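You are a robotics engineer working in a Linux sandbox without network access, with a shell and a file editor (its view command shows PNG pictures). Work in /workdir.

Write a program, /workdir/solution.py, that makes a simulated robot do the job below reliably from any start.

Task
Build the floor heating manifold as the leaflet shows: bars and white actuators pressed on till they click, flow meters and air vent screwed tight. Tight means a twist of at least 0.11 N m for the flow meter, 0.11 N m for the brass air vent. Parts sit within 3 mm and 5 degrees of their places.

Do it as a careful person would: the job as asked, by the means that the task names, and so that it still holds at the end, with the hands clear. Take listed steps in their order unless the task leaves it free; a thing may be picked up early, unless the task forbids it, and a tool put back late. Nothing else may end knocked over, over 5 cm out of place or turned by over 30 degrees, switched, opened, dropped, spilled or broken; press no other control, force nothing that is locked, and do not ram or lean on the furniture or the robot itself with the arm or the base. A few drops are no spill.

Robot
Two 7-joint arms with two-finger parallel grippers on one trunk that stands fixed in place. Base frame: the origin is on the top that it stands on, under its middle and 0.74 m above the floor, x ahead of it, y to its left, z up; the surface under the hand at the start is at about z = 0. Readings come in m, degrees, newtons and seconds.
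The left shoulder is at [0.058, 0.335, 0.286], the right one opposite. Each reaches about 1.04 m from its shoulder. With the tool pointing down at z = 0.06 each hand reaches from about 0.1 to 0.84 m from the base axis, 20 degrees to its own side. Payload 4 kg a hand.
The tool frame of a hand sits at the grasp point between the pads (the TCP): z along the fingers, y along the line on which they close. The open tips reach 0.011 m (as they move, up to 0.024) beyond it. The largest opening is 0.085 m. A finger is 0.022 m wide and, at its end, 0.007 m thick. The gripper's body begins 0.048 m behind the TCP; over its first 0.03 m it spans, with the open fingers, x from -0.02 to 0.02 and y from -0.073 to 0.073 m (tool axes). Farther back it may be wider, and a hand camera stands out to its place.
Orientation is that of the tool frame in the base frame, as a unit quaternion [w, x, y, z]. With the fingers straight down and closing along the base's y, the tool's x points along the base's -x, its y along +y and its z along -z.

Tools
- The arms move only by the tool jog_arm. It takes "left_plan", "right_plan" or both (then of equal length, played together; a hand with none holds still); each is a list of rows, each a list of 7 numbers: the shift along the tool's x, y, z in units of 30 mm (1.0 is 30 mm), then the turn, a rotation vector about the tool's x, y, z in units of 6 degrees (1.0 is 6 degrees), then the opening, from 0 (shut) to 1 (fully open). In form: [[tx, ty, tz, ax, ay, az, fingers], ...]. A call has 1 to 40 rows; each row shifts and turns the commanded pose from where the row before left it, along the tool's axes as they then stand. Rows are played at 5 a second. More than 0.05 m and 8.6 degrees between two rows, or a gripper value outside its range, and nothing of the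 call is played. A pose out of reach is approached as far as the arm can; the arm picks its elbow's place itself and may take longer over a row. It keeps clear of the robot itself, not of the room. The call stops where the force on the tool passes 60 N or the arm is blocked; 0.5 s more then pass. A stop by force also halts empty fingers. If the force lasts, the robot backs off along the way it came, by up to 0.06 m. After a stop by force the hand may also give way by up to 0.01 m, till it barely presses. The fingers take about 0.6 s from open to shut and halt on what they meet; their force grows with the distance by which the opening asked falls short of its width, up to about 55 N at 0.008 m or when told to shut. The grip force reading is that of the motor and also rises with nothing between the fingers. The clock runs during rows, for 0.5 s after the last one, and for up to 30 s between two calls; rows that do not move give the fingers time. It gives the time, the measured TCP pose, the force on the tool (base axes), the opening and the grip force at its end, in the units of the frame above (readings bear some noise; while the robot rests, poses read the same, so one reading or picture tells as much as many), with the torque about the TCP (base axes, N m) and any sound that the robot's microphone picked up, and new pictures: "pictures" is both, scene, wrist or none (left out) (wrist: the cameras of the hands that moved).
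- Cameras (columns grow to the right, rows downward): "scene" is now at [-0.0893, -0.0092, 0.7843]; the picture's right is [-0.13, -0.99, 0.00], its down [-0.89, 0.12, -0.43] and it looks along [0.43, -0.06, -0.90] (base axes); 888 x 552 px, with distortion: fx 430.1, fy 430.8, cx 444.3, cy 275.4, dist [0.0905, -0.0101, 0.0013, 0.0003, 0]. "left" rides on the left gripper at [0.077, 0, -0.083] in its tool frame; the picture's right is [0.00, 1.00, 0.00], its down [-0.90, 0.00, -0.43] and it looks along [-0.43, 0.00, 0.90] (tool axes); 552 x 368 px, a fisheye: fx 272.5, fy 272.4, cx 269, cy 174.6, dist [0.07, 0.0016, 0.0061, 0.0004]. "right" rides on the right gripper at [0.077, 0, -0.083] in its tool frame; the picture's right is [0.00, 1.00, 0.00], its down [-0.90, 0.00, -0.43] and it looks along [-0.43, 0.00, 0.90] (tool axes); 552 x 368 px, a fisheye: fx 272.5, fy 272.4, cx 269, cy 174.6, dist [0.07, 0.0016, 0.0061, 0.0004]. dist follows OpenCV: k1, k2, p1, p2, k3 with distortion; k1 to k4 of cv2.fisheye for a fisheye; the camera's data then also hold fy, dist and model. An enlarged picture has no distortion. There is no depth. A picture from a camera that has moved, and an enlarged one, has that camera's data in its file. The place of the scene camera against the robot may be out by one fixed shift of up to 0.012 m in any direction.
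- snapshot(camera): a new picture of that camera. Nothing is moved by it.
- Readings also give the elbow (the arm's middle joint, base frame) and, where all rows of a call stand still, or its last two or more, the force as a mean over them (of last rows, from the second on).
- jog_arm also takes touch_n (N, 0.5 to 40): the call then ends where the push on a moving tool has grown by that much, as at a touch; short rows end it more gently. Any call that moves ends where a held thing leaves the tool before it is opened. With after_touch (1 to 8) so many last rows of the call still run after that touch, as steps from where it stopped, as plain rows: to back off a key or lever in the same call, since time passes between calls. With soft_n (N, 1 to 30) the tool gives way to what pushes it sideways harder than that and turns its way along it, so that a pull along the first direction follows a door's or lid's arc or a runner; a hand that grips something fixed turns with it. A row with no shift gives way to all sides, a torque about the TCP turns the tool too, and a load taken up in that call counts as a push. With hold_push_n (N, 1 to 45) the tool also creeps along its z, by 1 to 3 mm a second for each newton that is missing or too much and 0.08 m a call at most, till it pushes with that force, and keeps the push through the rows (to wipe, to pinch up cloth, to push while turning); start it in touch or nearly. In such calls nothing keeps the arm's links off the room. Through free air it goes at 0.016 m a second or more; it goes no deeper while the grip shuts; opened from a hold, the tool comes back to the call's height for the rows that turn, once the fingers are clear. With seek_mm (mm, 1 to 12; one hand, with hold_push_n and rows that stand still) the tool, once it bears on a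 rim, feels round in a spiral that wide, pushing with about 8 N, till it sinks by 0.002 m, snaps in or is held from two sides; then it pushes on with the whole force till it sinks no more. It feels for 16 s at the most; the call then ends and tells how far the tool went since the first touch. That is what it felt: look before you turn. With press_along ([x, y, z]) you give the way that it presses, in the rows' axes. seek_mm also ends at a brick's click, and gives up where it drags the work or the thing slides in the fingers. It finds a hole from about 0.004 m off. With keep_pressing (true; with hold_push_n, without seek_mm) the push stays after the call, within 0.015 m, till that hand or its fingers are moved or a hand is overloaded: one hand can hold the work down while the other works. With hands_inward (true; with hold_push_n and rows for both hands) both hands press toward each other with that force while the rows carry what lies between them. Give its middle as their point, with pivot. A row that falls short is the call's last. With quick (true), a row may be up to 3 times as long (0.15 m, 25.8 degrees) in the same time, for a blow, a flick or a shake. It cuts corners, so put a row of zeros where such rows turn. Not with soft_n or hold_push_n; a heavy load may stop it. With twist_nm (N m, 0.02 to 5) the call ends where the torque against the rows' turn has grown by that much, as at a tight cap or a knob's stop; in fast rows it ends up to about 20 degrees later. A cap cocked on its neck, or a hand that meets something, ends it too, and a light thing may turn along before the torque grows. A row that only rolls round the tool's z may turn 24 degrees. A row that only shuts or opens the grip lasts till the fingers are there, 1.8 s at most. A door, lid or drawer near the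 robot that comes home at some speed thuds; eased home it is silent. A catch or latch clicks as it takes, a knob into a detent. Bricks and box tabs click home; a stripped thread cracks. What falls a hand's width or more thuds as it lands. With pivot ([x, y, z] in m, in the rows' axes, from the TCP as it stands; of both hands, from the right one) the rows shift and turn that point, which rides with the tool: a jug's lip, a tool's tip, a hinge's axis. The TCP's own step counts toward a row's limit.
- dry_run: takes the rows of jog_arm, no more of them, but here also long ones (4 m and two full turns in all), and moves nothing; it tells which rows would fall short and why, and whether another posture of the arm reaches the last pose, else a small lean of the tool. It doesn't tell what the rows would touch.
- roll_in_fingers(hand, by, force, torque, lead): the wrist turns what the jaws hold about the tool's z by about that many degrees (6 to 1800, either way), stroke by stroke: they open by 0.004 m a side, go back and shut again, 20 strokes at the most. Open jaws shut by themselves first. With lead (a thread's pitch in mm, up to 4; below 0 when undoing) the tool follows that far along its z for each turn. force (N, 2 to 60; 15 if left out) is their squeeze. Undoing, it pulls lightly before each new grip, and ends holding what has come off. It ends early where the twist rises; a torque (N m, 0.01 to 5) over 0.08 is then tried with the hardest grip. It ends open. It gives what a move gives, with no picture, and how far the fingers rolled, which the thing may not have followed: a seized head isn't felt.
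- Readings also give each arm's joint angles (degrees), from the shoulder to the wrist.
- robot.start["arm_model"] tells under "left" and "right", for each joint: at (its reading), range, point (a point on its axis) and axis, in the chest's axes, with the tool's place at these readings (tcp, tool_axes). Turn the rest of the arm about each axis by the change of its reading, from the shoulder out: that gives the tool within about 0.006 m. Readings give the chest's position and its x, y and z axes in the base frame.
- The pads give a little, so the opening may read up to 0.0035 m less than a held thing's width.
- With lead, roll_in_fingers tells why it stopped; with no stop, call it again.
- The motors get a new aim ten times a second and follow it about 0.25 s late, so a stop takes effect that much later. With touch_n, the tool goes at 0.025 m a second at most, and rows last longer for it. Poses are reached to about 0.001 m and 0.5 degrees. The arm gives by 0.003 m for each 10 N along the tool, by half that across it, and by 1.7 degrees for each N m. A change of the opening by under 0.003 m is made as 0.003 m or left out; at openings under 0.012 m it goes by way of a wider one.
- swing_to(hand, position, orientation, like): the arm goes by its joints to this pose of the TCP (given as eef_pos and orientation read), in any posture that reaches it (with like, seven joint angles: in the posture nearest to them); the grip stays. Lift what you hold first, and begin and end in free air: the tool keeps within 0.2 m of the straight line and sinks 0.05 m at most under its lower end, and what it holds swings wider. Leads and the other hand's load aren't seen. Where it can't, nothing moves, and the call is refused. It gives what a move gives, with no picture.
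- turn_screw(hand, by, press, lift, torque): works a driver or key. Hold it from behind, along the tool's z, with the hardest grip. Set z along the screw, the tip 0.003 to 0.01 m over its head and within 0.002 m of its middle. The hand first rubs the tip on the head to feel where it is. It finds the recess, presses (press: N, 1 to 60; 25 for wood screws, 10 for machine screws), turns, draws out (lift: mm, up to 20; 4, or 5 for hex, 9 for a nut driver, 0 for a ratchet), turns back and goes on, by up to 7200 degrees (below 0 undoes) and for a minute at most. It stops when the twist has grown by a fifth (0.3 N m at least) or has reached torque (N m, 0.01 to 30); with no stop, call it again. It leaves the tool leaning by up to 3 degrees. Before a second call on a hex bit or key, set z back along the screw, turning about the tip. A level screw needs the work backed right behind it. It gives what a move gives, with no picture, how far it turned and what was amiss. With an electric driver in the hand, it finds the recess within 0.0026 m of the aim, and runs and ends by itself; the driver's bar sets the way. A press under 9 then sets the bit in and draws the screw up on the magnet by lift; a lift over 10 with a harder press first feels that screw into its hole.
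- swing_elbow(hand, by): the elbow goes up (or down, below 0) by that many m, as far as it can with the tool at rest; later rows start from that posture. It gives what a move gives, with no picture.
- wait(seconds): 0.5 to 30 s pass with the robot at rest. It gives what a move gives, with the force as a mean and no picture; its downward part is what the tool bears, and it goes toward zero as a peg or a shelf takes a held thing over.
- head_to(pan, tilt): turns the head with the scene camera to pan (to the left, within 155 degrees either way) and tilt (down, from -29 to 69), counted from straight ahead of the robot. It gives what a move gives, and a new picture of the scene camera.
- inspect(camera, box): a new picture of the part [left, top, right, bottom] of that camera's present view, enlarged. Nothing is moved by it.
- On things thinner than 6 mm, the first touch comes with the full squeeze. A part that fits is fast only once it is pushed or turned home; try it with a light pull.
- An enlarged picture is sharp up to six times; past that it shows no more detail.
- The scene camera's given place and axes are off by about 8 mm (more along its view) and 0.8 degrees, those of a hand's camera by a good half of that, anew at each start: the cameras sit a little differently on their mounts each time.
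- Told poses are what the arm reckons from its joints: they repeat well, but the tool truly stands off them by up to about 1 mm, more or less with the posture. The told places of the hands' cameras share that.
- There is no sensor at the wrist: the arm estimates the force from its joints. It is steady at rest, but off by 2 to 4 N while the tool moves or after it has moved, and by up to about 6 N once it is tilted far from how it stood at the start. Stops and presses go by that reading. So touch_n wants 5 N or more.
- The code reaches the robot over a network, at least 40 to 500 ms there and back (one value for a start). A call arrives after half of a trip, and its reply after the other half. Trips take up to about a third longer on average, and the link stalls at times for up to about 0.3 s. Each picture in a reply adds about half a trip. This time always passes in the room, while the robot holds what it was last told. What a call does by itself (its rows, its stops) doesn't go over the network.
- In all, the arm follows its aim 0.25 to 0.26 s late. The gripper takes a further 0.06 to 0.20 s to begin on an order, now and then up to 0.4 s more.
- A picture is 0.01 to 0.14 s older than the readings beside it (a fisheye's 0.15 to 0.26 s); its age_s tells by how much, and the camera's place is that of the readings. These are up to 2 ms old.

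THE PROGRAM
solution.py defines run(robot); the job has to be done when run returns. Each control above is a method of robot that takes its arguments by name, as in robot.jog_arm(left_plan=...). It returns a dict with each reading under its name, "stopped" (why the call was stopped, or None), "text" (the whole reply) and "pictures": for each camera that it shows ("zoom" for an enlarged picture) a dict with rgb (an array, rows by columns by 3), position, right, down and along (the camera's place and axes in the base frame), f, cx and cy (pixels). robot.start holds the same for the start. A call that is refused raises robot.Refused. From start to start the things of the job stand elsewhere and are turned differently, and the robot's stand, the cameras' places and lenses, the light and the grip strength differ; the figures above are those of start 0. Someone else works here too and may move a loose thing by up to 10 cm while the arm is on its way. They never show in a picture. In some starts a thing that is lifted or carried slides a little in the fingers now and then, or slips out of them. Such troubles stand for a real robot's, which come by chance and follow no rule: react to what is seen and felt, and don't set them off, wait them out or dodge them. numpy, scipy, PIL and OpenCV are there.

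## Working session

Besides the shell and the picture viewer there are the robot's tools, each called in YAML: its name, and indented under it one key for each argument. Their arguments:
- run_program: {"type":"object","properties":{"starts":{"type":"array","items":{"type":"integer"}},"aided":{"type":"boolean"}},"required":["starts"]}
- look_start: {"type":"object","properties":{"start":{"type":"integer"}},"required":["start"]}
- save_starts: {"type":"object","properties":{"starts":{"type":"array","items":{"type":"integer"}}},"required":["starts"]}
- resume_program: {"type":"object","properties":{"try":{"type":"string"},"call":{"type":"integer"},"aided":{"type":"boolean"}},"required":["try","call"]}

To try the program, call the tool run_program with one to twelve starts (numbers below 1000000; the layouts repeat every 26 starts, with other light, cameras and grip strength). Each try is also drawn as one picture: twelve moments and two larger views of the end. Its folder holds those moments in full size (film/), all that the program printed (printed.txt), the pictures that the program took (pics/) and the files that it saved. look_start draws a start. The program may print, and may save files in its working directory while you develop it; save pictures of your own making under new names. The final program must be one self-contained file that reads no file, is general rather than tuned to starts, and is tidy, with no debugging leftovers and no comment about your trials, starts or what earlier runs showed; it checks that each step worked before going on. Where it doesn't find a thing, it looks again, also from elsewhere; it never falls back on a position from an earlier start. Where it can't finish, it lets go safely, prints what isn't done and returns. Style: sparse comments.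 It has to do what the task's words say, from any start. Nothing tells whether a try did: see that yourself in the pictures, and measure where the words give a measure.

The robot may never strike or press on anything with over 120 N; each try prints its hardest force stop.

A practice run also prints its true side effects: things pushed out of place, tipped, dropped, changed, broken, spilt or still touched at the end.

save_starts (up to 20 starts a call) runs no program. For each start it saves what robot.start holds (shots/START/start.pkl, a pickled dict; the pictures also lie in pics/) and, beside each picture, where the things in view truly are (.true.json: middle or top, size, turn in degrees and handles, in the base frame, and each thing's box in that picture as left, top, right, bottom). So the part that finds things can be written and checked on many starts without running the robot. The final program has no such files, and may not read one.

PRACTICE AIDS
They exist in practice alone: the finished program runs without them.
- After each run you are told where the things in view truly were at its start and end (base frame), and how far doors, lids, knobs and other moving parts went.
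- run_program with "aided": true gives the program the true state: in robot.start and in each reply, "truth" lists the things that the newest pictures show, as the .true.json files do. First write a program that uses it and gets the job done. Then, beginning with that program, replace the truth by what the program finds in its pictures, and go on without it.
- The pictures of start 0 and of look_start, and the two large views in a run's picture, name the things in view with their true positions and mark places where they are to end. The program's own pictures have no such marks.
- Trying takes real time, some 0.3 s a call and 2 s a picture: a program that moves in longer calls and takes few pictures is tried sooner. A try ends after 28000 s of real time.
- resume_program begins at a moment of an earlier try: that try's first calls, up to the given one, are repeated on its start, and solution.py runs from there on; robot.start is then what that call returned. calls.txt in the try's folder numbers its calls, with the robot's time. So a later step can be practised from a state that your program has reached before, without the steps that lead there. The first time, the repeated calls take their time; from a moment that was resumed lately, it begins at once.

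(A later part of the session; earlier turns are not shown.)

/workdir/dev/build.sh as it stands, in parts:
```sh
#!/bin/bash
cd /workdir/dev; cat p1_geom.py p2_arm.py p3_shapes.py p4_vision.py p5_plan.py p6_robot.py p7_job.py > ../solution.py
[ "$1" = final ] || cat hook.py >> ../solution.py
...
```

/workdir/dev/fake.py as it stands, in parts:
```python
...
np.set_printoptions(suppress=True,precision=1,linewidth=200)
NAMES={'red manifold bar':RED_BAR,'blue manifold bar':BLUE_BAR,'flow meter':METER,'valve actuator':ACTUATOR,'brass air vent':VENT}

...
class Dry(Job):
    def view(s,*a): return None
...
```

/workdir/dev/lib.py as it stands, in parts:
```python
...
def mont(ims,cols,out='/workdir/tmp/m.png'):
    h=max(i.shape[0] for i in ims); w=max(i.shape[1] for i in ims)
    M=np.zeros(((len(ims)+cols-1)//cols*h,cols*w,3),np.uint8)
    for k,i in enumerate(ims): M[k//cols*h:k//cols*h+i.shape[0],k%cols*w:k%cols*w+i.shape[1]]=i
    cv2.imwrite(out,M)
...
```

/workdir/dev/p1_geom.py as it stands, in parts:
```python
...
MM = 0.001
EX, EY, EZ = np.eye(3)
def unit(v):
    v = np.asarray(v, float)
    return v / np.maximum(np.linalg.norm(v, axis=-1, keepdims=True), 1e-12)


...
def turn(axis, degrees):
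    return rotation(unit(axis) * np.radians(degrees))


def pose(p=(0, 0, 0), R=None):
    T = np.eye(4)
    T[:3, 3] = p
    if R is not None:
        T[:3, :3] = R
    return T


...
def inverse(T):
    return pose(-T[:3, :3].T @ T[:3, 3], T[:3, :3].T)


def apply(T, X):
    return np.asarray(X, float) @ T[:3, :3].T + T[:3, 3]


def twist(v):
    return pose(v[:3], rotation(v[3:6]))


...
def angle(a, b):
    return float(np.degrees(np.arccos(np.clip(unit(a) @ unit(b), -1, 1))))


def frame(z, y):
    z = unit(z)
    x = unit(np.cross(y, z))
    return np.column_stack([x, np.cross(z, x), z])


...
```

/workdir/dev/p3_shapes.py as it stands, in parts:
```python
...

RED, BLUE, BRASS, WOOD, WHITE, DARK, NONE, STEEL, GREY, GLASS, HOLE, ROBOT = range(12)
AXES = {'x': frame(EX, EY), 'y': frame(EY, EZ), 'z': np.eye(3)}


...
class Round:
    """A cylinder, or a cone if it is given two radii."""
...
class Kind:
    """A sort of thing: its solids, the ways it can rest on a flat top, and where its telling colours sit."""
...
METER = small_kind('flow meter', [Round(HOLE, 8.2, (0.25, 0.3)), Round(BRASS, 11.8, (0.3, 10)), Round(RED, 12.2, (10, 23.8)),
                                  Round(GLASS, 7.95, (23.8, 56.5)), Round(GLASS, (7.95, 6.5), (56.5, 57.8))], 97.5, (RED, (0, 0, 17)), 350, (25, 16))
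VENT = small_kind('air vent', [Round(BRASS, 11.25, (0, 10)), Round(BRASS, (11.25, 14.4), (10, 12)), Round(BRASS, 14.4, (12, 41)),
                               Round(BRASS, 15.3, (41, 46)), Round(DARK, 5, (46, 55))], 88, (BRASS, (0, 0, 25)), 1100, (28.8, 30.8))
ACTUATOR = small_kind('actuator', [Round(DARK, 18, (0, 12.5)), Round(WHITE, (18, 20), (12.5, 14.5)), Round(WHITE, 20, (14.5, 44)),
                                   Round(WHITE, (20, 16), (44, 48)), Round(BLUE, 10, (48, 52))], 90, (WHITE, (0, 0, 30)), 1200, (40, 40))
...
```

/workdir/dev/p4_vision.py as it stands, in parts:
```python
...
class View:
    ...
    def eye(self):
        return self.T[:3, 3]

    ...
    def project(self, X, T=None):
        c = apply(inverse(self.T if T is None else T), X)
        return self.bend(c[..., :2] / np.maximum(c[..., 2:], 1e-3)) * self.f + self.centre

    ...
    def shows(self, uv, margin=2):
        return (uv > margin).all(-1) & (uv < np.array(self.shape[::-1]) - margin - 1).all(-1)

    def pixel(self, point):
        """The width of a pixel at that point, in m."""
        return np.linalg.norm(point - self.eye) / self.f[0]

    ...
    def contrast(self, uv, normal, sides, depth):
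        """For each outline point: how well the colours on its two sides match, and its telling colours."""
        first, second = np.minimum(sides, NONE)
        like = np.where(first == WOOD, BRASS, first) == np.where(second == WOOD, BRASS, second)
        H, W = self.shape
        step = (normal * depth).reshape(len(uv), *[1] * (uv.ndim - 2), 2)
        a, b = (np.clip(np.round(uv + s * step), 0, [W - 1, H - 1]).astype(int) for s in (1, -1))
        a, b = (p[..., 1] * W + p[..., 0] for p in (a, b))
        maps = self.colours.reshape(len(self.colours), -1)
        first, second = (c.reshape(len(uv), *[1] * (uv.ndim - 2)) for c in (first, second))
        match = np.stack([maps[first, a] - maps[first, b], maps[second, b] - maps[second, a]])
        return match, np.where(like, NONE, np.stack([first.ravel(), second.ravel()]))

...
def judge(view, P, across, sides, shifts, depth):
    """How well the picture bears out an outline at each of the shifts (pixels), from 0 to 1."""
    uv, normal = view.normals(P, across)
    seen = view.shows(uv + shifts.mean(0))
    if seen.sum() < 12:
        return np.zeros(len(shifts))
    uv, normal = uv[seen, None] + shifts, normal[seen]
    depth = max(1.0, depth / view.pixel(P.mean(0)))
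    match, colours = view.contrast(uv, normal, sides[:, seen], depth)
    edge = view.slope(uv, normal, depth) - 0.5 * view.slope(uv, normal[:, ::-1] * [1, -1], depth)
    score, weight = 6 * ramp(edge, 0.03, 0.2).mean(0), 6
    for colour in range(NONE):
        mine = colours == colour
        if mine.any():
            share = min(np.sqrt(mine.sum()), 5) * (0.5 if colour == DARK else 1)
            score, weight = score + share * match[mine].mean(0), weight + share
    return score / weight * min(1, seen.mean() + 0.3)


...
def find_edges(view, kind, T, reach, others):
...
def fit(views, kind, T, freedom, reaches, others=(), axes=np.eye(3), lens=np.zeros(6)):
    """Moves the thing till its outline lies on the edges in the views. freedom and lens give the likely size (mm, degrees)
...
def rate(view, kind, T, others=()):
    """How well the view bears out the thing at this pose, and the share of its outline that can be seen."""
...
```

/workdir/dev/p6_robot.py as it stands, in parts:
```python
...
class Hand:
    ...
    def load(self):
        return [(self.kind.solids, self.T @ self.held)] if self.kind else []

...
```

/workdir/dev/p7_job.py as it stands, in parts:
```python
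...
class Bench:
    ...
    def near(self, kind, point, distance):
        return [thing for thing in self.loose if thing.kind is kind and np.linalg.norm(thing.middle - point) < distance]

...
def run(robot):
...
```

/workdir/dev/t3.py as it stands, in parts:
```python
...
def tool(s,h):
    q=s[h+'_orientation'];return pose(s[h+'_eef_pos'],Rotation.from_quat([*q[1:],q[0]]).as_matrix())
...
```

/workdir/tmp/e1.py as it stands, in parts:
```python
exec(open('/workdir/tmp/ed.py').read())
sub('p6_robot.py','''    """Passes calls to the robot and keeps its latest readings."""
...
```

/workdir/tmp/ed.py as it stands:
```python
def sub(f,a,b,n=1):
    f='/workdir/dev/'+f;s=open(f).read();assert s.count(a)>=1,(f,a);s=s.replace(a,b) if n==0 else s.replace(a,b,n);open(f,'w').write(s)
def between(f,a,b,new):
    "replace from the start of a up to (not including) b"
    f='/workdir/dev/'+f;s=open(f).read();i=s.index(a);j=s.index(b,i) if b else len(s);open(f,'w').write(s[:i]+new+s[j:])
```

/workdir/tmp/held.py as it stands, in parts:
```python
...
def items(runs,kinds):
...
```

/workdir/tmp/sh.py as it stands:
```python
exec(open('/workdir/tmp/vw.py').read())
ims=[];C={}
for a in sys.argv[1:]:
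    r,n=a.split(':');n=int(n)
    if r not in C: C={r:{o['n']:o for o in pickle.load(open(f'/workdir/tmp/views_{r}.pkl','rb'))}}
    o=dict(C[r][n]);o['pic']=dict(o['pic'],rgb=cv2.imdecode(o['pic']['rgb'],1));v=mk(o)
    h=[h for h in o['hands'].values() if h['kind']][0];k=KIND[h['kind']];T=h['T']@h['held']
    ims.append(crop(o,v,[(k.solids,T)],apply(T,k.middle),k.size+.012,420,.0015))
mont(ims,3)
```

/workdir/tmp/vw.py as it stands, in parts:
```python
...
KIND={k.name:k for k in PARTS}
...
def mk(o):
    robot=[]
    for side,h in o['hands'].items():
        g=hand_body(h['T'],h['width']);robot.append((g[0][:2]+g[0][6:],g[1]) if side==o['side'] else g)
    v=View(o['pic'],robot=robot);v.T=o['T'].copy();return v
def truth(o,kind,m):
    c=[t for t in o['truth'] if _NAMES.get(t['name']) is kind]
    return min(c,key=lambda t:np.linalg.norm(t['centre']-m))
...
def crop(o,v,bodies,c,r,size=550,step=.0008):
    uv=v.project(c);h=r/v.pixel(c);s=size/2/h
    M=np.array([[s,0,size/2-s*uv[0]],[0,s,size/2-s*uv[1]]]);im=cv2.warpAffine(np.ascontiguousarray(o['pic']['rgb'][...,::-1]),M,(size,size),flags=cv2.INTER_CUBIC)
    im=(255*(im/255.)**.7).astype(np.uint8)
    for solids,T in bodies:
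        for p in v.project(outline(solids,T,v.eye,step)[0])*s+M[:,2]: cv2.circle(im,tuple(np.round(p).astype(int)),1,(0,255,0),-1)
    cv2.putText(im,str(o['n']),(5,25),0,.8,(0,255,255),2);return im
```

View /workdir/tmp/m.png

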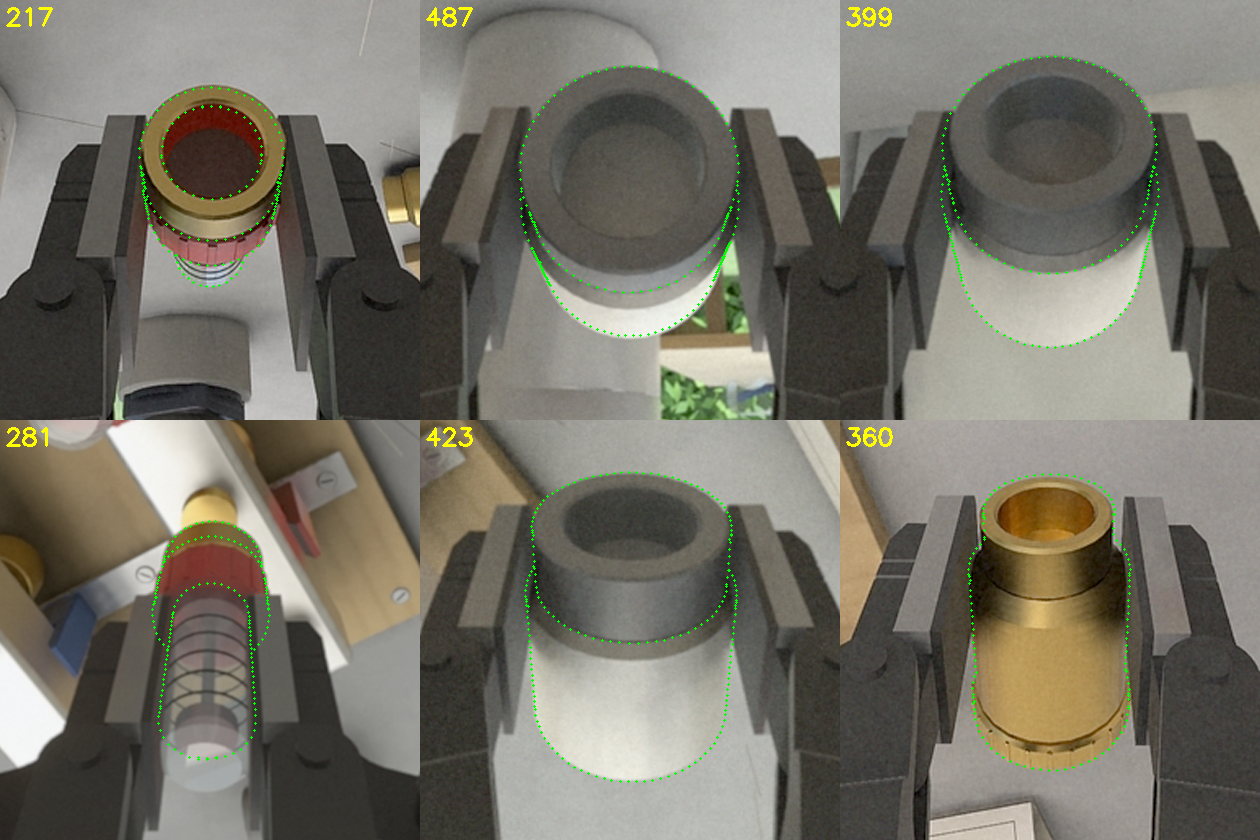

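```bash
cd /workdir; cat tmp/dimfit.py tmp/dim2.py
```

```text
exec(open('/workdir/tmp/vw.py').read())
np.set_printoptions(suppress=True,precision=2,linewidth=200)
def anchor(o,kind,near):
    t=truth(o,kind,apply(near,kind.middle));h=unit(near[:3,2]*[1,1,0]+1e-9)
    ax=h*np.sin(np.radians(t['tilt']))+EZ*np.cos(np.radians(t['tilt']));R=frame(ax,near[:3,1])
    return pose(t['centre']-R@kind.middle,R),np.linalg.norm(t['centre']-apply(near,kind.middle))
def cases(kind,runs):
    for run_ in runs:
        V=load(run_)
        for n,o in V.items():
            if not o['side']: continue
            h=[h for h in o['hands'].values() if h['kind']==kind.name]
            if h and o['by'] in('check_held','hand_over'): T,d=anchor(o,kind,h[0]['T']@h[0]['held'])
            elif o['by'] in('approach','find'):
                v=mk(o);c=v.at_height(np.array(v.shape[::-1])/2,.015)
                ts=[t for t in o['truth'] if _NAMES.get(t['name']) is kind and np.linalg.norm(t['centre']-c)<.05 and t['tilt']>70 and t['centre'][2]<.03]
                if not ts: continue
                col,at=kind.spots[0];P=[turned(EZ,a)@kind.rests[0] for a in range(0,360,10)];P=[shifted(T,(ts[0]['centre']-apply(T,kind.middle))*[1,1,0]) for T in P]
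                r=search(v,kind,P,grid(1,1),1.5*MM,best=1)
                if not r: continue
                T=fit([v],kind,r[0][1],[1,1,0,0,0,5],[3,2,1.2]);T,d=anchor(o,kind,T)
            else: continue
            if d<.012: yield run_,o,T
if __name__=='__main__':
  for name in sys.argv[2:]:
    kind={'m':METER,'v':VENT,'a':ACTUATOR}[name]
    C=[(r,o['n'],T) for r,o,T in cases(kind,sys.argv[1].split(','))];print(len(C));pickle.dump(C,open(f'tmp/cases_{name}.pkl','wb'))
__name__='x';exec(open('/workdir/tmp/dimfit.py').read())
def solve(name,prof,cols,rounds=3):
    "prof: per solid [r0,r1,z0,z1]"
    C=pickle.load(open(f'tmp/cases_{name}.pkl','rb'));VV={r:load(r) for r in {c[0] for c in C}};K0={'m':METER,'v':VENT,'a':ACTUATOR}[name]
    D=[(mk(VV[r][n]),T,VV[r][n]['by'],n) for r,n,T in C];prof=np.array(prof,float)
    for it in range(rounds):
        k=Kind(K0.name,[Round(c,tuple(p[:2]),tuple(p[2:])) for c,p in zip(cols,prof)],[],[],0,2.5,spins=True);k.middle=K0.middle
        N=prof.size;H=np.eye(N)/.5**2;g=np.zeros(N);cnt=np.zeros(N);used=0
        for v,T0,by,n in D:
            T=fit([v],k,T0,[.5,.5,.5,1.5,1.5,1.5],[2,1.2,.8]);sc=rate(v,k,T)[0]
            if sc<(.6 if name=='m' else .45): continue
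            used+=1
            P,uv,nn=find_edges(v,k,T,.7*MM,());L=apply(inverse(T),P)/MM;px=v.pixel(P.mean(0))/MM
            def res(L,T=T): return ((v.project(apply(T,L*MM))-uv)*nn).sum(1)*px
            r0=res(L);rad=np.hypot(L[:,0],L[:,1]);dr=res(L+.01*unit(L*[1,1,0]))-r0;dz=res(L+.01*EZ)-r0;J=np.zeros((len(L),N))
            for i in range(len(L)):
                u=np.clip((L[i,2]-prof[:,2])/(prof[:,3]-prof[:,2]),0,1);d=np.hypot(prof[:,0]+u*(prof[:,1]-prof[:,0])-rad[i],prof[:,2]+u*(prof[:,3]-prof[:,2])-L[i,2]);s=d.argmin();u=u[s]
                J[i,4*s:4*s+4]=np.array([dr[i]*(1-u),dr[i]*u,dz[i]*(u<.01),dz[i]*(u>.99)])*100
            c=pose(apply(T,k.middle));sp=np.array([.7*MM]*3+[.02]*3)
            Jp=np.array([(res(L,c@twist(.01*sp*e)@inverse(c)@T)-r0)*100 for e in np.eye(6)]).T
            x0=np.r_[(apply(T,k.middle)-apply(T0,k.middle))/sp[0],0,0,0]
            w=min(1,40/len(L))/(.15**2+r0**2)
            A=Jp.T@(w[:,None]*Jp)+np.eye(6);B=Jp.T@(w[:,None]*J);b=Jp.T@(w*r0)+x0
            H+=J.T@(w[:,None]*J)-B.T@np.linalg.solve(A,B);g+=J.T@(w*r0)-B.T@np.linalg.solve(A,b);cnt+=(np.abs(J)>.3).sum(0)
        prof-=np.linalg.solve(H,g).reshape(-1,4);print(used,len(D))
    print(np.hstack([prof,np.sqrt(np.diag(np.linalg.inv(H))).reshape(-1,4),cnt.reshape(-1,4)]))
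if sys.argv[1]=='m': solve('m',[[8.3,8.3,-.05,0],[11.6,11.6,0,10],[12.2,12.2,10,23.6],[7.9,7.9,23.6,57]],[HOLE,BRASS,RED,GLASS])
if sys.argv[1]=='a': solve('a',[[18,18,0,12.5],[18,20,12.5,14.5],[20,20,14.5,44],[20,16,44,48],[10,10,48,52]],[DARK,WHITE,WHITE,WHITE,BLUE])
```

```bash
cd /workdir; cat > tmp/ls_views.py <<'E'
import pickle,sys
for r in sys.argv[1:]:
    V=pickle.load(open(f'/workdir/tmp/views_{r}.pkl','rb'))
    print(r,[(o['n'],[h['kind'][:5] for h in o['hands'].values() if h['kind']][0]) for o in V if o['by']=='hand_over'])
E
python3 tmp/ls_views.py 016_start1 016_start7; cat > tmp/sh2.py <<'E'
exec(open('/workdir/tmp/sh.py').read().replace('[(k.solids,T)]','[]'))
E
python3 - <<'E'
import pickle,subprocess
a=[]
for r in ('016_start1','016_start7'):
    V=pickle.load(open(f'/workdir/tmp/views_{r}.pkl','rb'));seen=set()
    for o in V:
        if o['by']=='hand_over':
            k=[h['kind'] for h in o['hands'].values() if h['kind']][0]
            if 'bar' not in k and k not in seen: seen.add(k);a.append(f'{r}:{o["n"]}')
subprocess.run(['python3','tmp/sh2.py',*a])
E
```

```text
016_start1 [(55, 'red b'), (101, 'blue '), (148, 'flow '), (197, 'flow '), (270, 'flow '), (324, 'air v'), (375, 'actua'), (428, 'actua'), (485, 'actua')]
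016_start7 [(60, 'red b'), (109, 'blue '), (158, 'flow '), (208, 'flow '), (255, 'flow '), (304, 'air v'), (350, 'actua'), (419, 'actua'), (464, 'actua')]
```

View /workdir/tmp/m.png

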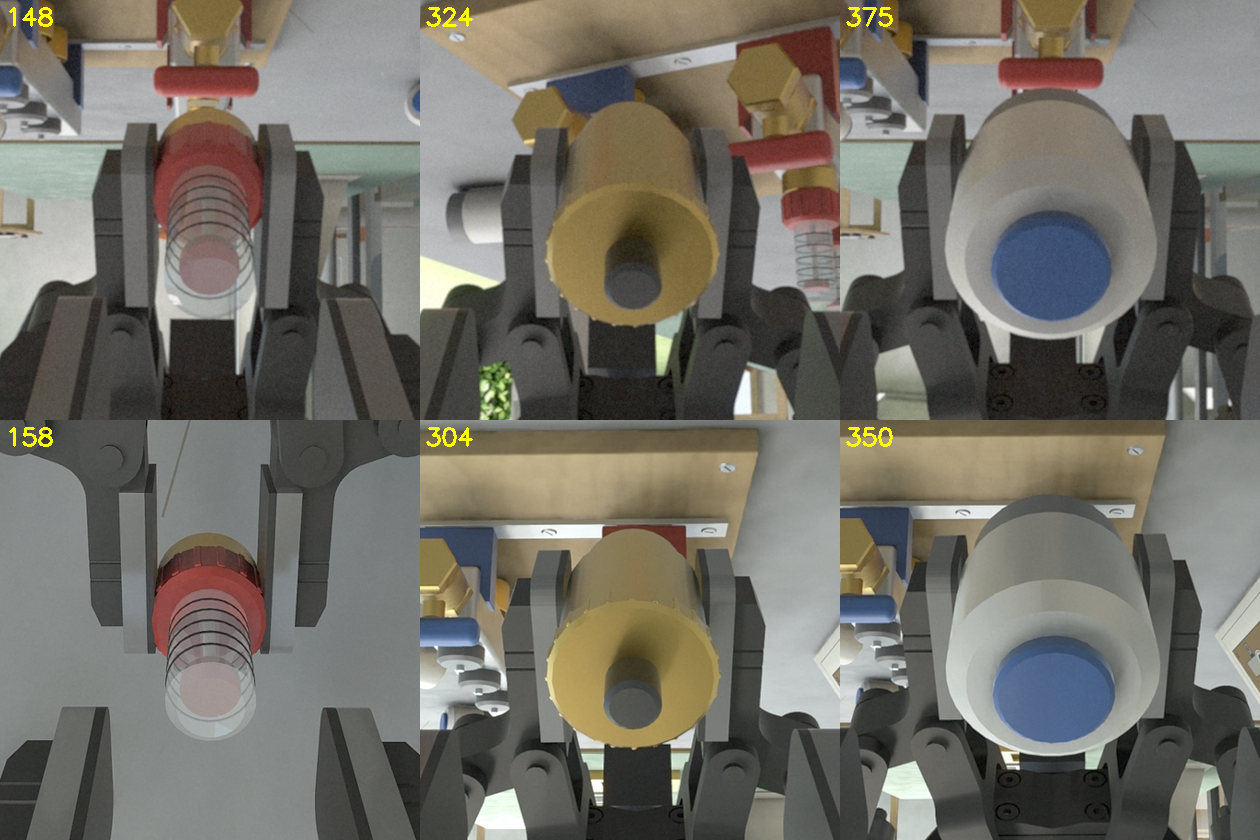

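```bash
cd /workdir; cat > tmp/mkset.py <<'E'
# in-hand test set: picture + reference pose from the truth
exec(open('/workdir/tmp/vw.py').read())
OUT=[]
for r in sys.argv[2:]:
    V={o['n']:o for o in pickle.load(open(f'/workdir/tmp/views_{r}.pkl','rb'))}
    for n,o in V.items():
        if o['by']!='check_held': continue
        h=o['hands'][o['side']];k=KIND[h['kind']];tool=h['T'];near=tool@h['held'];c=k.middle if k.spins else np.array([-.005,0,.001])
        t=truth(o,k,apply(near,c))
        if np.linalg.norm(t['centre']-apply(near,c))>.02: continue
        v=mk(dict(o,pic=dict(o['pic'],rgb=cv2.imdecode(o['pic']['rgb'],1))))
        ax=2 if k.spins else 0;A=unit(near[:3,ax]-tool[:3,1]*(near[:3,ax]@tool[:3,1]))
        R0=frame(A,tool[:3,1]) if k.spins else near[:3,:3]
        P=[(pose(t['centre']-R@c,R),a) for a in np.arange(-30,30,.5) for R in [turn(tool[:3,1],a)@R0]]
        if k.spins:
            P=[T for T,a in P if abs(angle(T[:3,2],EZ)-t['tilt'])<.6]
            if not P: continue
            amb=angle(P[0][:3,2],P[-1][:3,2])
            T=max(P[::max(1,len(P)//6)],key=lambda T:rate(v,k,fit([v],k,T,[.5,.5,.5,.3,.5,.3],[2,1.2,.8],axes=tool[:3,:3]))[0])
        else:
            T=max((T for T,a in P[54:67:2]),key=lambda T:rate(v,k,fit([v],k,T,[.4,.5,.4,.3,.4,.3],[2,1.2,.8],axes=tool[:3,:3]))[0]);amb=0
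        more=V.get(n-1) if V.get(n-1,{}).get('by')=='hand_over' else None
        OUT.append(dict(run=r,n=n,kind=k.name,o=o,more=more,T=T,tilt=t['tilt'],amb=amb))
pickle.dump(OUT,open(sys.argv[1],'wb'));print(len(OUT))
E
export OPENBLAS_NUM_THREADS=1; python3 tmp/mkset.py tmp/setA.pkl 016_start{0,1,2,3} & python3 tmp/mkset.py tmp/setB.pkl 016_start{4,5,7,8}; wait; ls -la tmp/set?.pkl
```

```text
196
207
-rw-r--r-- 1 agent agent 112725502 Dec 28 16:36 tmp/setA.pkl
-rw-r--r-- 1 agent agent  99053099 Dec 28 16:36 tmp/setB.pkl
```

```bash
cd /workdir; cat > tmp/e2.py <<'E'
exec(open('/workdir/tmp/ed.py').read())
sub('p3_shapes.py',"ROBOT = range(12)\n","ROBOT = range(12)\nSHADE = 16  # added to a colour for a face that differs from its neighbour by its light alone\n")
sub('p4_vision.py',"np.minimum(sides, NONE)","np.minimum(sides % SHADE, NONE)")
sub('p4_vision.py',"    seen = view.shows(uv + shifts.mean(0))\n","    seen = view.shows(uv + shifts.mean(0)) & (sides[0] % SHADE != sides[1] % SHADE)\n")
E
python3 tmp/e2.py; cat > tmp/dim3.py <<'E'
exec(open('/workdir/tmp/vw.py').read())
np.set_printoptions(suppress=True,precision=2,linewidth=200)
def dec(o): return mk(dict(o,pic=dict(o['pic'],rgb=cv2.imdecode(o['pic']['rgb'],1))))
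def solve(K0,prof,cols,rounds=3,most=46):
    S=[c for f in 'AB' for c in pickle.load(open(f'tmp/set{f}.pkl','rb')) if c['kind']==K0.name and c['amb']<6]
    L_=[(c['o'],c['T']) for c in S]+[(c['more'],c['T']) for c in S if c['more']];rng=np.random.default_rng(0)
    D=[(dec(L_[i][0]),L_[i][1]) for i in rng.permutation(len(L_))[:most]];del S,L_;prof=np.array(prof,float)
    for it in range(rounds):
        k=Kind(K0.name,[Round(c,tuple(p[:2]),tuple(p[2:])) for c,p in zip(cols,prof)],[],[],0,2.5,spins=True);k.middle=K0.middle
        N=prof.size;H=np.eye(N)/.5**2;g=np.zeros(N);cnt=np.zeros(N);used=0
        for v,T0 in D:
            T=fit([v],k,T0,[.5,.5,.5,.7,.7,.7],[1.5,1.2,.8]);sc=rate(v,k,T)[0]
            if sc<.4: continue
            used+=1
            P,uv,nn=find_edges(v,k,T,(1.2 if it==0 else .7)*MM,());L=apply(inverse(T),P)/MM;px=v.pixel(P.mean(0))/MM
            def res(L,T=T): return ((v.project(apply(T,L*MM))-uv)*nn).sum(1)*px
            r0=res(L);rad=np.hypot(L[:,0],L[:,1]);dr=res(L+.01*unit(L*[1,1,0]))-r0;dz=res(L+.01*EZ)-r0;J=np.zeros((len(L),N))
            for i in range(len(L)):
                u=np.clip((L[i,2]-prof[:,2])/(prof[:,3]-prof[:,2]),0,1);d=np.hypot(prof[:,0]+u*(prof[:,1]-prof[:,0])-rad[i],prof[:,2]+u*(prof[:,3]-prof[:,2])-L[i,2])
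                for s in np.flatnonzero(d<d.min()+.12):
                    J[i,4*s:4*s+4]=np.array([dr[i]*(1-u[s]),dr[i]*u[s],dz[i]*(u[s]<.01),dz[i]*(u[s]>.99)])*100
                    if prof[s,3]-prof[s,2]<.2: J[i,4*s:4*s+4]=np.array([dr[i],0,dz[i],0])*100
                    break
            c=pose(apply(T,k.middle));sp=np.array([.7*MM]*3+[.012]*3)
            Jp=np.array([(res(L,c@twist(.01*sp*e)@inverse(c)@T)-r0)*100 for e in np.eye(6)]).T
            x0=np.r_[(apply(T,k.middle)-apply(T0,k.middle))/sp[0],np.cross(T0[:3,2],T[:3,2])/sp[3]]
            w=min(1,40/len(L))/(.15**2+r0**2)
            A=Jp.T@(w[:,None]*Jp)+np.eye(6);B=Jp.T@(w[:,None]*J);b=Jp.T@(w*r0)+x0
            H+=J.T@(w[:,None]*J)-B.T@np.linalg.solve(A,B);g+=J.T@(w*r0)-B.T@np.linalg.solve(A,b);cnt+=(np.abs(J)>.3).sum(0)
        disc=prof[:,3]-prof[:,2]<.2;thick=(prof[:,3]-prof[:,2]).copy()
        prof-=np.linalg.solve(H,g).reshape(-1,4);prof[disc,1]=prof[disc,0];prof[disc,3]=prof[disc,2]+thick[disc];print(used,len(D))
    print(np.hstack([prof,np.sqrt(np.diag(np.linalg.inv(H))).reshape(-1,4),cnt.reshape(-1,4)]))
S_=SHADE
if sys.argv[1]=='a': solve(ACTUATOR,[[12.3,12.3,-.1,-.05],[18,18,-.05,0],[18,18,0,12],[18,20,12,14],[20,20,14,44],[20,16,44,48],[10,10,48,52]],[DARK,DARK+S_,DARK,GREY,WHITE,WHITE+S_,BLUE],1 if len(sys.argv)>2 else 3)
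if sys.argv[1]=='v': solve(VENT,[[8.2,8.2,-.1,-.05],[11.25,11.25,-.05,0],[11.25,11.25,0,10],[11.25,14.4,10,14],[14.4,14.4,14,41],[15.2,15.2,41,46],[5,5,46,55]],[BRASS,BRASS+S_,BRASS,BRASS+S_,BRASS,BRASS+S_,DARK],1 if len(sys.argv)>2 else 3)
E
export OPENBLAS_NUM_THREADS=1; python3 tmp/dim3.py a 1 > tmp/da.txt 2>&1 & python3 tmp/dim3.py v 1; wait; cat tmp/da.txt
```

```text
46 46
[[   8.17    8.17    0.41    0.46    0.02    0.5     0.1     0.5  1470.      0.   1232.      0.  ]
 [  11.37   11.37    0.44    0.49    0.02    0.5     0.1     0.5  4482.      0.   3330.      0.  ]
 [  11.38   11.33    0.     10.12    0.06    0.03    0.5     0.11  244.   1256.      0.    850.  ]
 [  11.31   14.52   10.     14.04    0.49    0.02    0.5     0.11    0.   1582.      0.   1100.  ]
 [  14.44   14.37   14.     40.93    0.04    0.04    0.5     0.15  420.   1134.      0.    428.  ]
 [  15.2    15.28   40.87   45.75    0.04    0.04    0.14    0.11  939.   1465.    473.   1046.  ]
 [   4.84    4.9    46.1    54.76    0.04    0.03    0.16    0.12  483.    524.    184.    227.  ]]
44 46
[[  12.3    12.3     0.37    0.42    0.03    0.5     0.1     0.5  1440.      0.   1170.      0.  ]
 [  18.     18.      0.37    0.42    0.02    0.5     0.1     0.5  5725.      0.   3518.      0.  ]
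 [  17.98   17.99    0.     12.6     0.07    0.04    0.5     0.11  212.   1195.      0.    818.  ]
 [  17.68   20.03   12.     14.64    0.44    0.03    0.5     0.1     8.   2768.      0.   1752.  ]
 [  20.1    20.02   14.     44.17    0.05    0.02    0.5     0.09  550.   5103.      0.   3272.  ]
 [  20.24   16.11   44.     48.09    0.16    0.1     0.5     0.1    79.    374.      0.    322.  ]
 [  10.07   10.06   47.93   52.06    0.06    0.04    0.15    0.1   679.    828.    405.    548.  ]]
```

```bash
cd /workdir; cat > tmp/ev.py <<'E'
exec(open('/workdir/tmp/vw.py').read())
np.set_printoptions(suppress=True,precision=1,linewidth=200)
def dec(o): return mk(dict(o,pic=dict(o['pic'],rgb=cv2.imdecode(o['pic']['rgb'],1))))
def disc(colour,r,z): return Round(colour,r,(z-.025,z+.025))
def mkind(K0,solids):
    k=copy.copy(K0);k.solids=solids;return k
S_=SHADE
NEW={'flow meter':mkind(METER,[disc(HOLE,8.2,.2),disc(BRASS+S_,11.8,.27),Round(BRASS,11.8,(.3,10)),Round(RED,12.2,(10,23.8)),disc(RED+S_,12.2,23.82),Round(GLASS,7.95,(23.8,56.5)),Round(GLASS,(7.95,6.5),(56.5,57.8))]),
'air vent':mkind(VENT,[disc(BRASS,8.2,.3),disc(BRASS+S_,11.35,.37),Round(BRASS,11.35,(.4,10.1)),Round(BRASS+S_,(11.35,14.4),(10.1,14)),Round(BRASS,14.4,(14,40.9)),Round(BRASS+S_,15.25,(40.9,45.8)),disc(BRASS,15.25,45.82),Round(DARK,4.85,(45.8,54.7))]),
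'actuator':mkind(ACTUATOR,[disc(DARK,12.3,.3),disc(DARK+S_,18,.37),Round(DARK,18,(.4,12.6)),Round(GREY,(18,20),(12.6,14.6)),Round(WHITE,20,(14.6,44.1)),Round(WHITE+S_,(20,16.1),(44.1,48.1)),Round(BLUE,10.05,(48.1,52)),disc(BLUE+S_,10.05,52.02)])}
def errs(k,T,R,tool):
    ax=2 if k.spins else 0;P=np.array([[0,0,0],[0,0,.05]]) if k.spins else np.array([[-.08,0,0],[.08,0,0]])
    d=(apply(T,P)-apply(R,P))*1000;a=R[:3,ax]
    lat=np.linalg.norm(d-np.outer(d@a,a),axis=1)
    return [lat[0],lat[1],abs(d[0]@a),angle(T[:3,ax],a)]
def cases(f,step=1):
    for c in pickle.load(open(f'tmp/set{f}.pkl','rb'))[::step]:
        o=c['o'];h=o['hands'][o['side']];k=KIND[c['kind']];top=(inverse(h['T'])@c['T'])[2,2]<-.85
        ray=unit(apply(c['T'],k.middle)-o['T'][:3,3]);endon=k.spins and not top and abs(ray@c['T'][:3,2])>.8
        yield c,k,h['T'],h['width'],c['kind'][-5:]+(' top' if top else ' end' if endon else ' side')
def report(R):
    for key in sorted(R):
        E=np.array(R[key]);print('%-34s n %3d'%(key,len(E)),'rms',np.sqrt((E**2).mean(0)),'max',E.max(0))
if __name__=='__main__':
    R={}
    for c,k,tool,w,g in cases(sys.argv[1]):
        if not k.spins: continue
        v=dec(c['o'])
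        for name,kk in (('old',k),('new',NEW[k.name])):
            F=fit([v],kk,c['T'],[4,.7,4,.5,4,.5],[4,3,2,1.2,.8],axes=tool[:3,:3])
            R.setdefault(f'{g} wide {name}',[]).append(errs(k,F,c['T'],tool))
    pickle.dump(R,open(f'tmp/R{sys.argv[1]}.pkl','wb'))
E
cat > tmp/rep.py <<'E'
import pickle,numpy as np
np.set_printoptions(suppress=True,precision=1,linewidth=200)
A,B=(pickle.load(open(f'/workdir/tmp/R{f}.pkl','rb')) for f in 'AB')
for key in sorted({*A,*B}):
    E=np.array(A.get(key,[])+B.get(key,[]));print('%-30s n %3d'%(key,len(E)),'rms',np.sqrt((E**2).mean(0)),'max',E.max(0))
E
export OPENBLAS_NUM_THREADS=1; python3 tmp/ev.py A & python3 tmp/ev.py B; wait; python3 tmp/rep.py
```

```text
 vent side wide new            n  29 rms [0.8 0.9 0.6 1. ] max [1.4 1.7 1.2 1.8]
 vent side wide old            n  29 rms [1.7 1.1 0.7 2.7] max [3.1 1.7 1.1 4. ]
 vent top wide new             n  18 rms [1.1 2.1 1.6 1.7] max [1.8 3.5 2.3 3.1]
 vent top wide old             n  18 rms [1.3 2.  1.8 1.4] max [2.1 4.2 3.4 4.4]
meter end wide new             n  23 rms [1.2 1.8 1.2 1.7] max [2.1 3.7 2.2 3.5]
meter end wide old             n  23 rms [1.4 1.7 1.6 1.8] max [2.1 3.8 2.2 4. ]
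meter side wide new            n  70 rms [1.7 2.8 1.5 2.5] max [3.8 5.3 2.9 4.8]
meter side wide old            n  70 rms [1.3 2.1 1.4 1.4] max [3.3 6.6 3.9 4.7]
meter top wide new             n  52 rms [2.3 6.  5.2 4.5] max [4.1 8.3 7.1 7. ]
meter top wide old             n  52 rms [1.1 1.1 1.  0.8] max [2.3 3.3 5.8 2.1]
uator end wide new             n  11 rms [1.4 1.3 0.5 0.5] max [1.9 1.7 1.2 0.8]
uator end wide old             n  11 rms [2.4 1.3 1.6 2.5] max [5.1 1.7 3.2 6. ]
uator side wide new            n  68 rms [0.9 0.9 0.6 1. ] max [1.9 2.7 1.6 5.3]
uator side wide old            n  68 rms [1.2 1.2 0.9 1.6] max [4.6 4.4 2.2 6.9]
uator top wide new             n  50 rms [0.9 1.1 0.4 1.5] max [2.1 2.  1.  3.9]
uator top wide old             n  50 rms [1.  0.9 0.8 1.3] max [2.5 2.8 2.8 2.4]
```

```bash
cd /workdir; cat >> tmp/dim3.py <<'E'
if sys.argv[1]=='m': solve(METER,[[8.2,8.2,.15,.2],[11.8,11.8,.25,.3],[11.8,11.8,.3,10],[12.2,12.2,10,23.8],[12.2,12.2,23.8,23.85],[7.95,7.95,23.8,56.5],[7.95,6.5,56.5,57.8]],[HOLE,BRASS+S_,BRASS,RED,RED+S_,GLASS,GLASS],1,60)
E
export OPENBLAS_NUM_THREADS=1; python3 tmp/dim3.py m; cat > tmp/sh3.py <<'E'
__name__='x';exec(open('/workdir/tmp/ev.py').read())
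ims=[]
for c,k,tool,w,g in cases('A',1):
    if g==sys.argv[1] and c['n']%3==0 and len(ims)<4:
        o=dict(c['o']);v=dec(o);o['pic']=dict(o['pic'],rgb=cv2.imdecode(o['pic']['rgb'],1));kk=NEW[k.name]
        F=fit([v],kk,c['T'],[.5,.5,.5,.5,.5,.5],[1.5,1.2,.8],axes=tool[:3,:3])
        ims.append(crop(o,v,[(kk.solids,F)],apply(F,k.middle),k.size+.004,600,.002))
mont(ims,2)
E
python3 tmp/sh3.py "meter top"
```

```text
60 60
[[   8.21    8.21    0.48    0.53    0.02    0.5     0.1     0.5  1960.      0.   1366.      0.  ]
 [  11.9    11.9     0.5     0.55    0.02    0.5     0.09    0.5  5888.      0.   4023.      0.  ]
 [  11.85   11.89    0.3     9.95    0.06    0.05    0.5     0.14  139.    578.      0.    401.  ]
 [  12.26   12.29   10.17   23.59    0.04    0.02    0.13    0.1   801.   4218.    431.   2877.  ]
 [  12.2    12.2    23.8    23.85    0.5     0.5     0.5     0.5     0.      0.      0.      0.  ]
 [   7.9     7.99   23.76   56.41    0.03    0.02    0.11    0.1  1405.   2776.    335.   1034.  ]
 [   8.05    6.4    56.5    57.97    0.28    0.13    0.5     0.14   27.    215.      0.    188.  ]]
```

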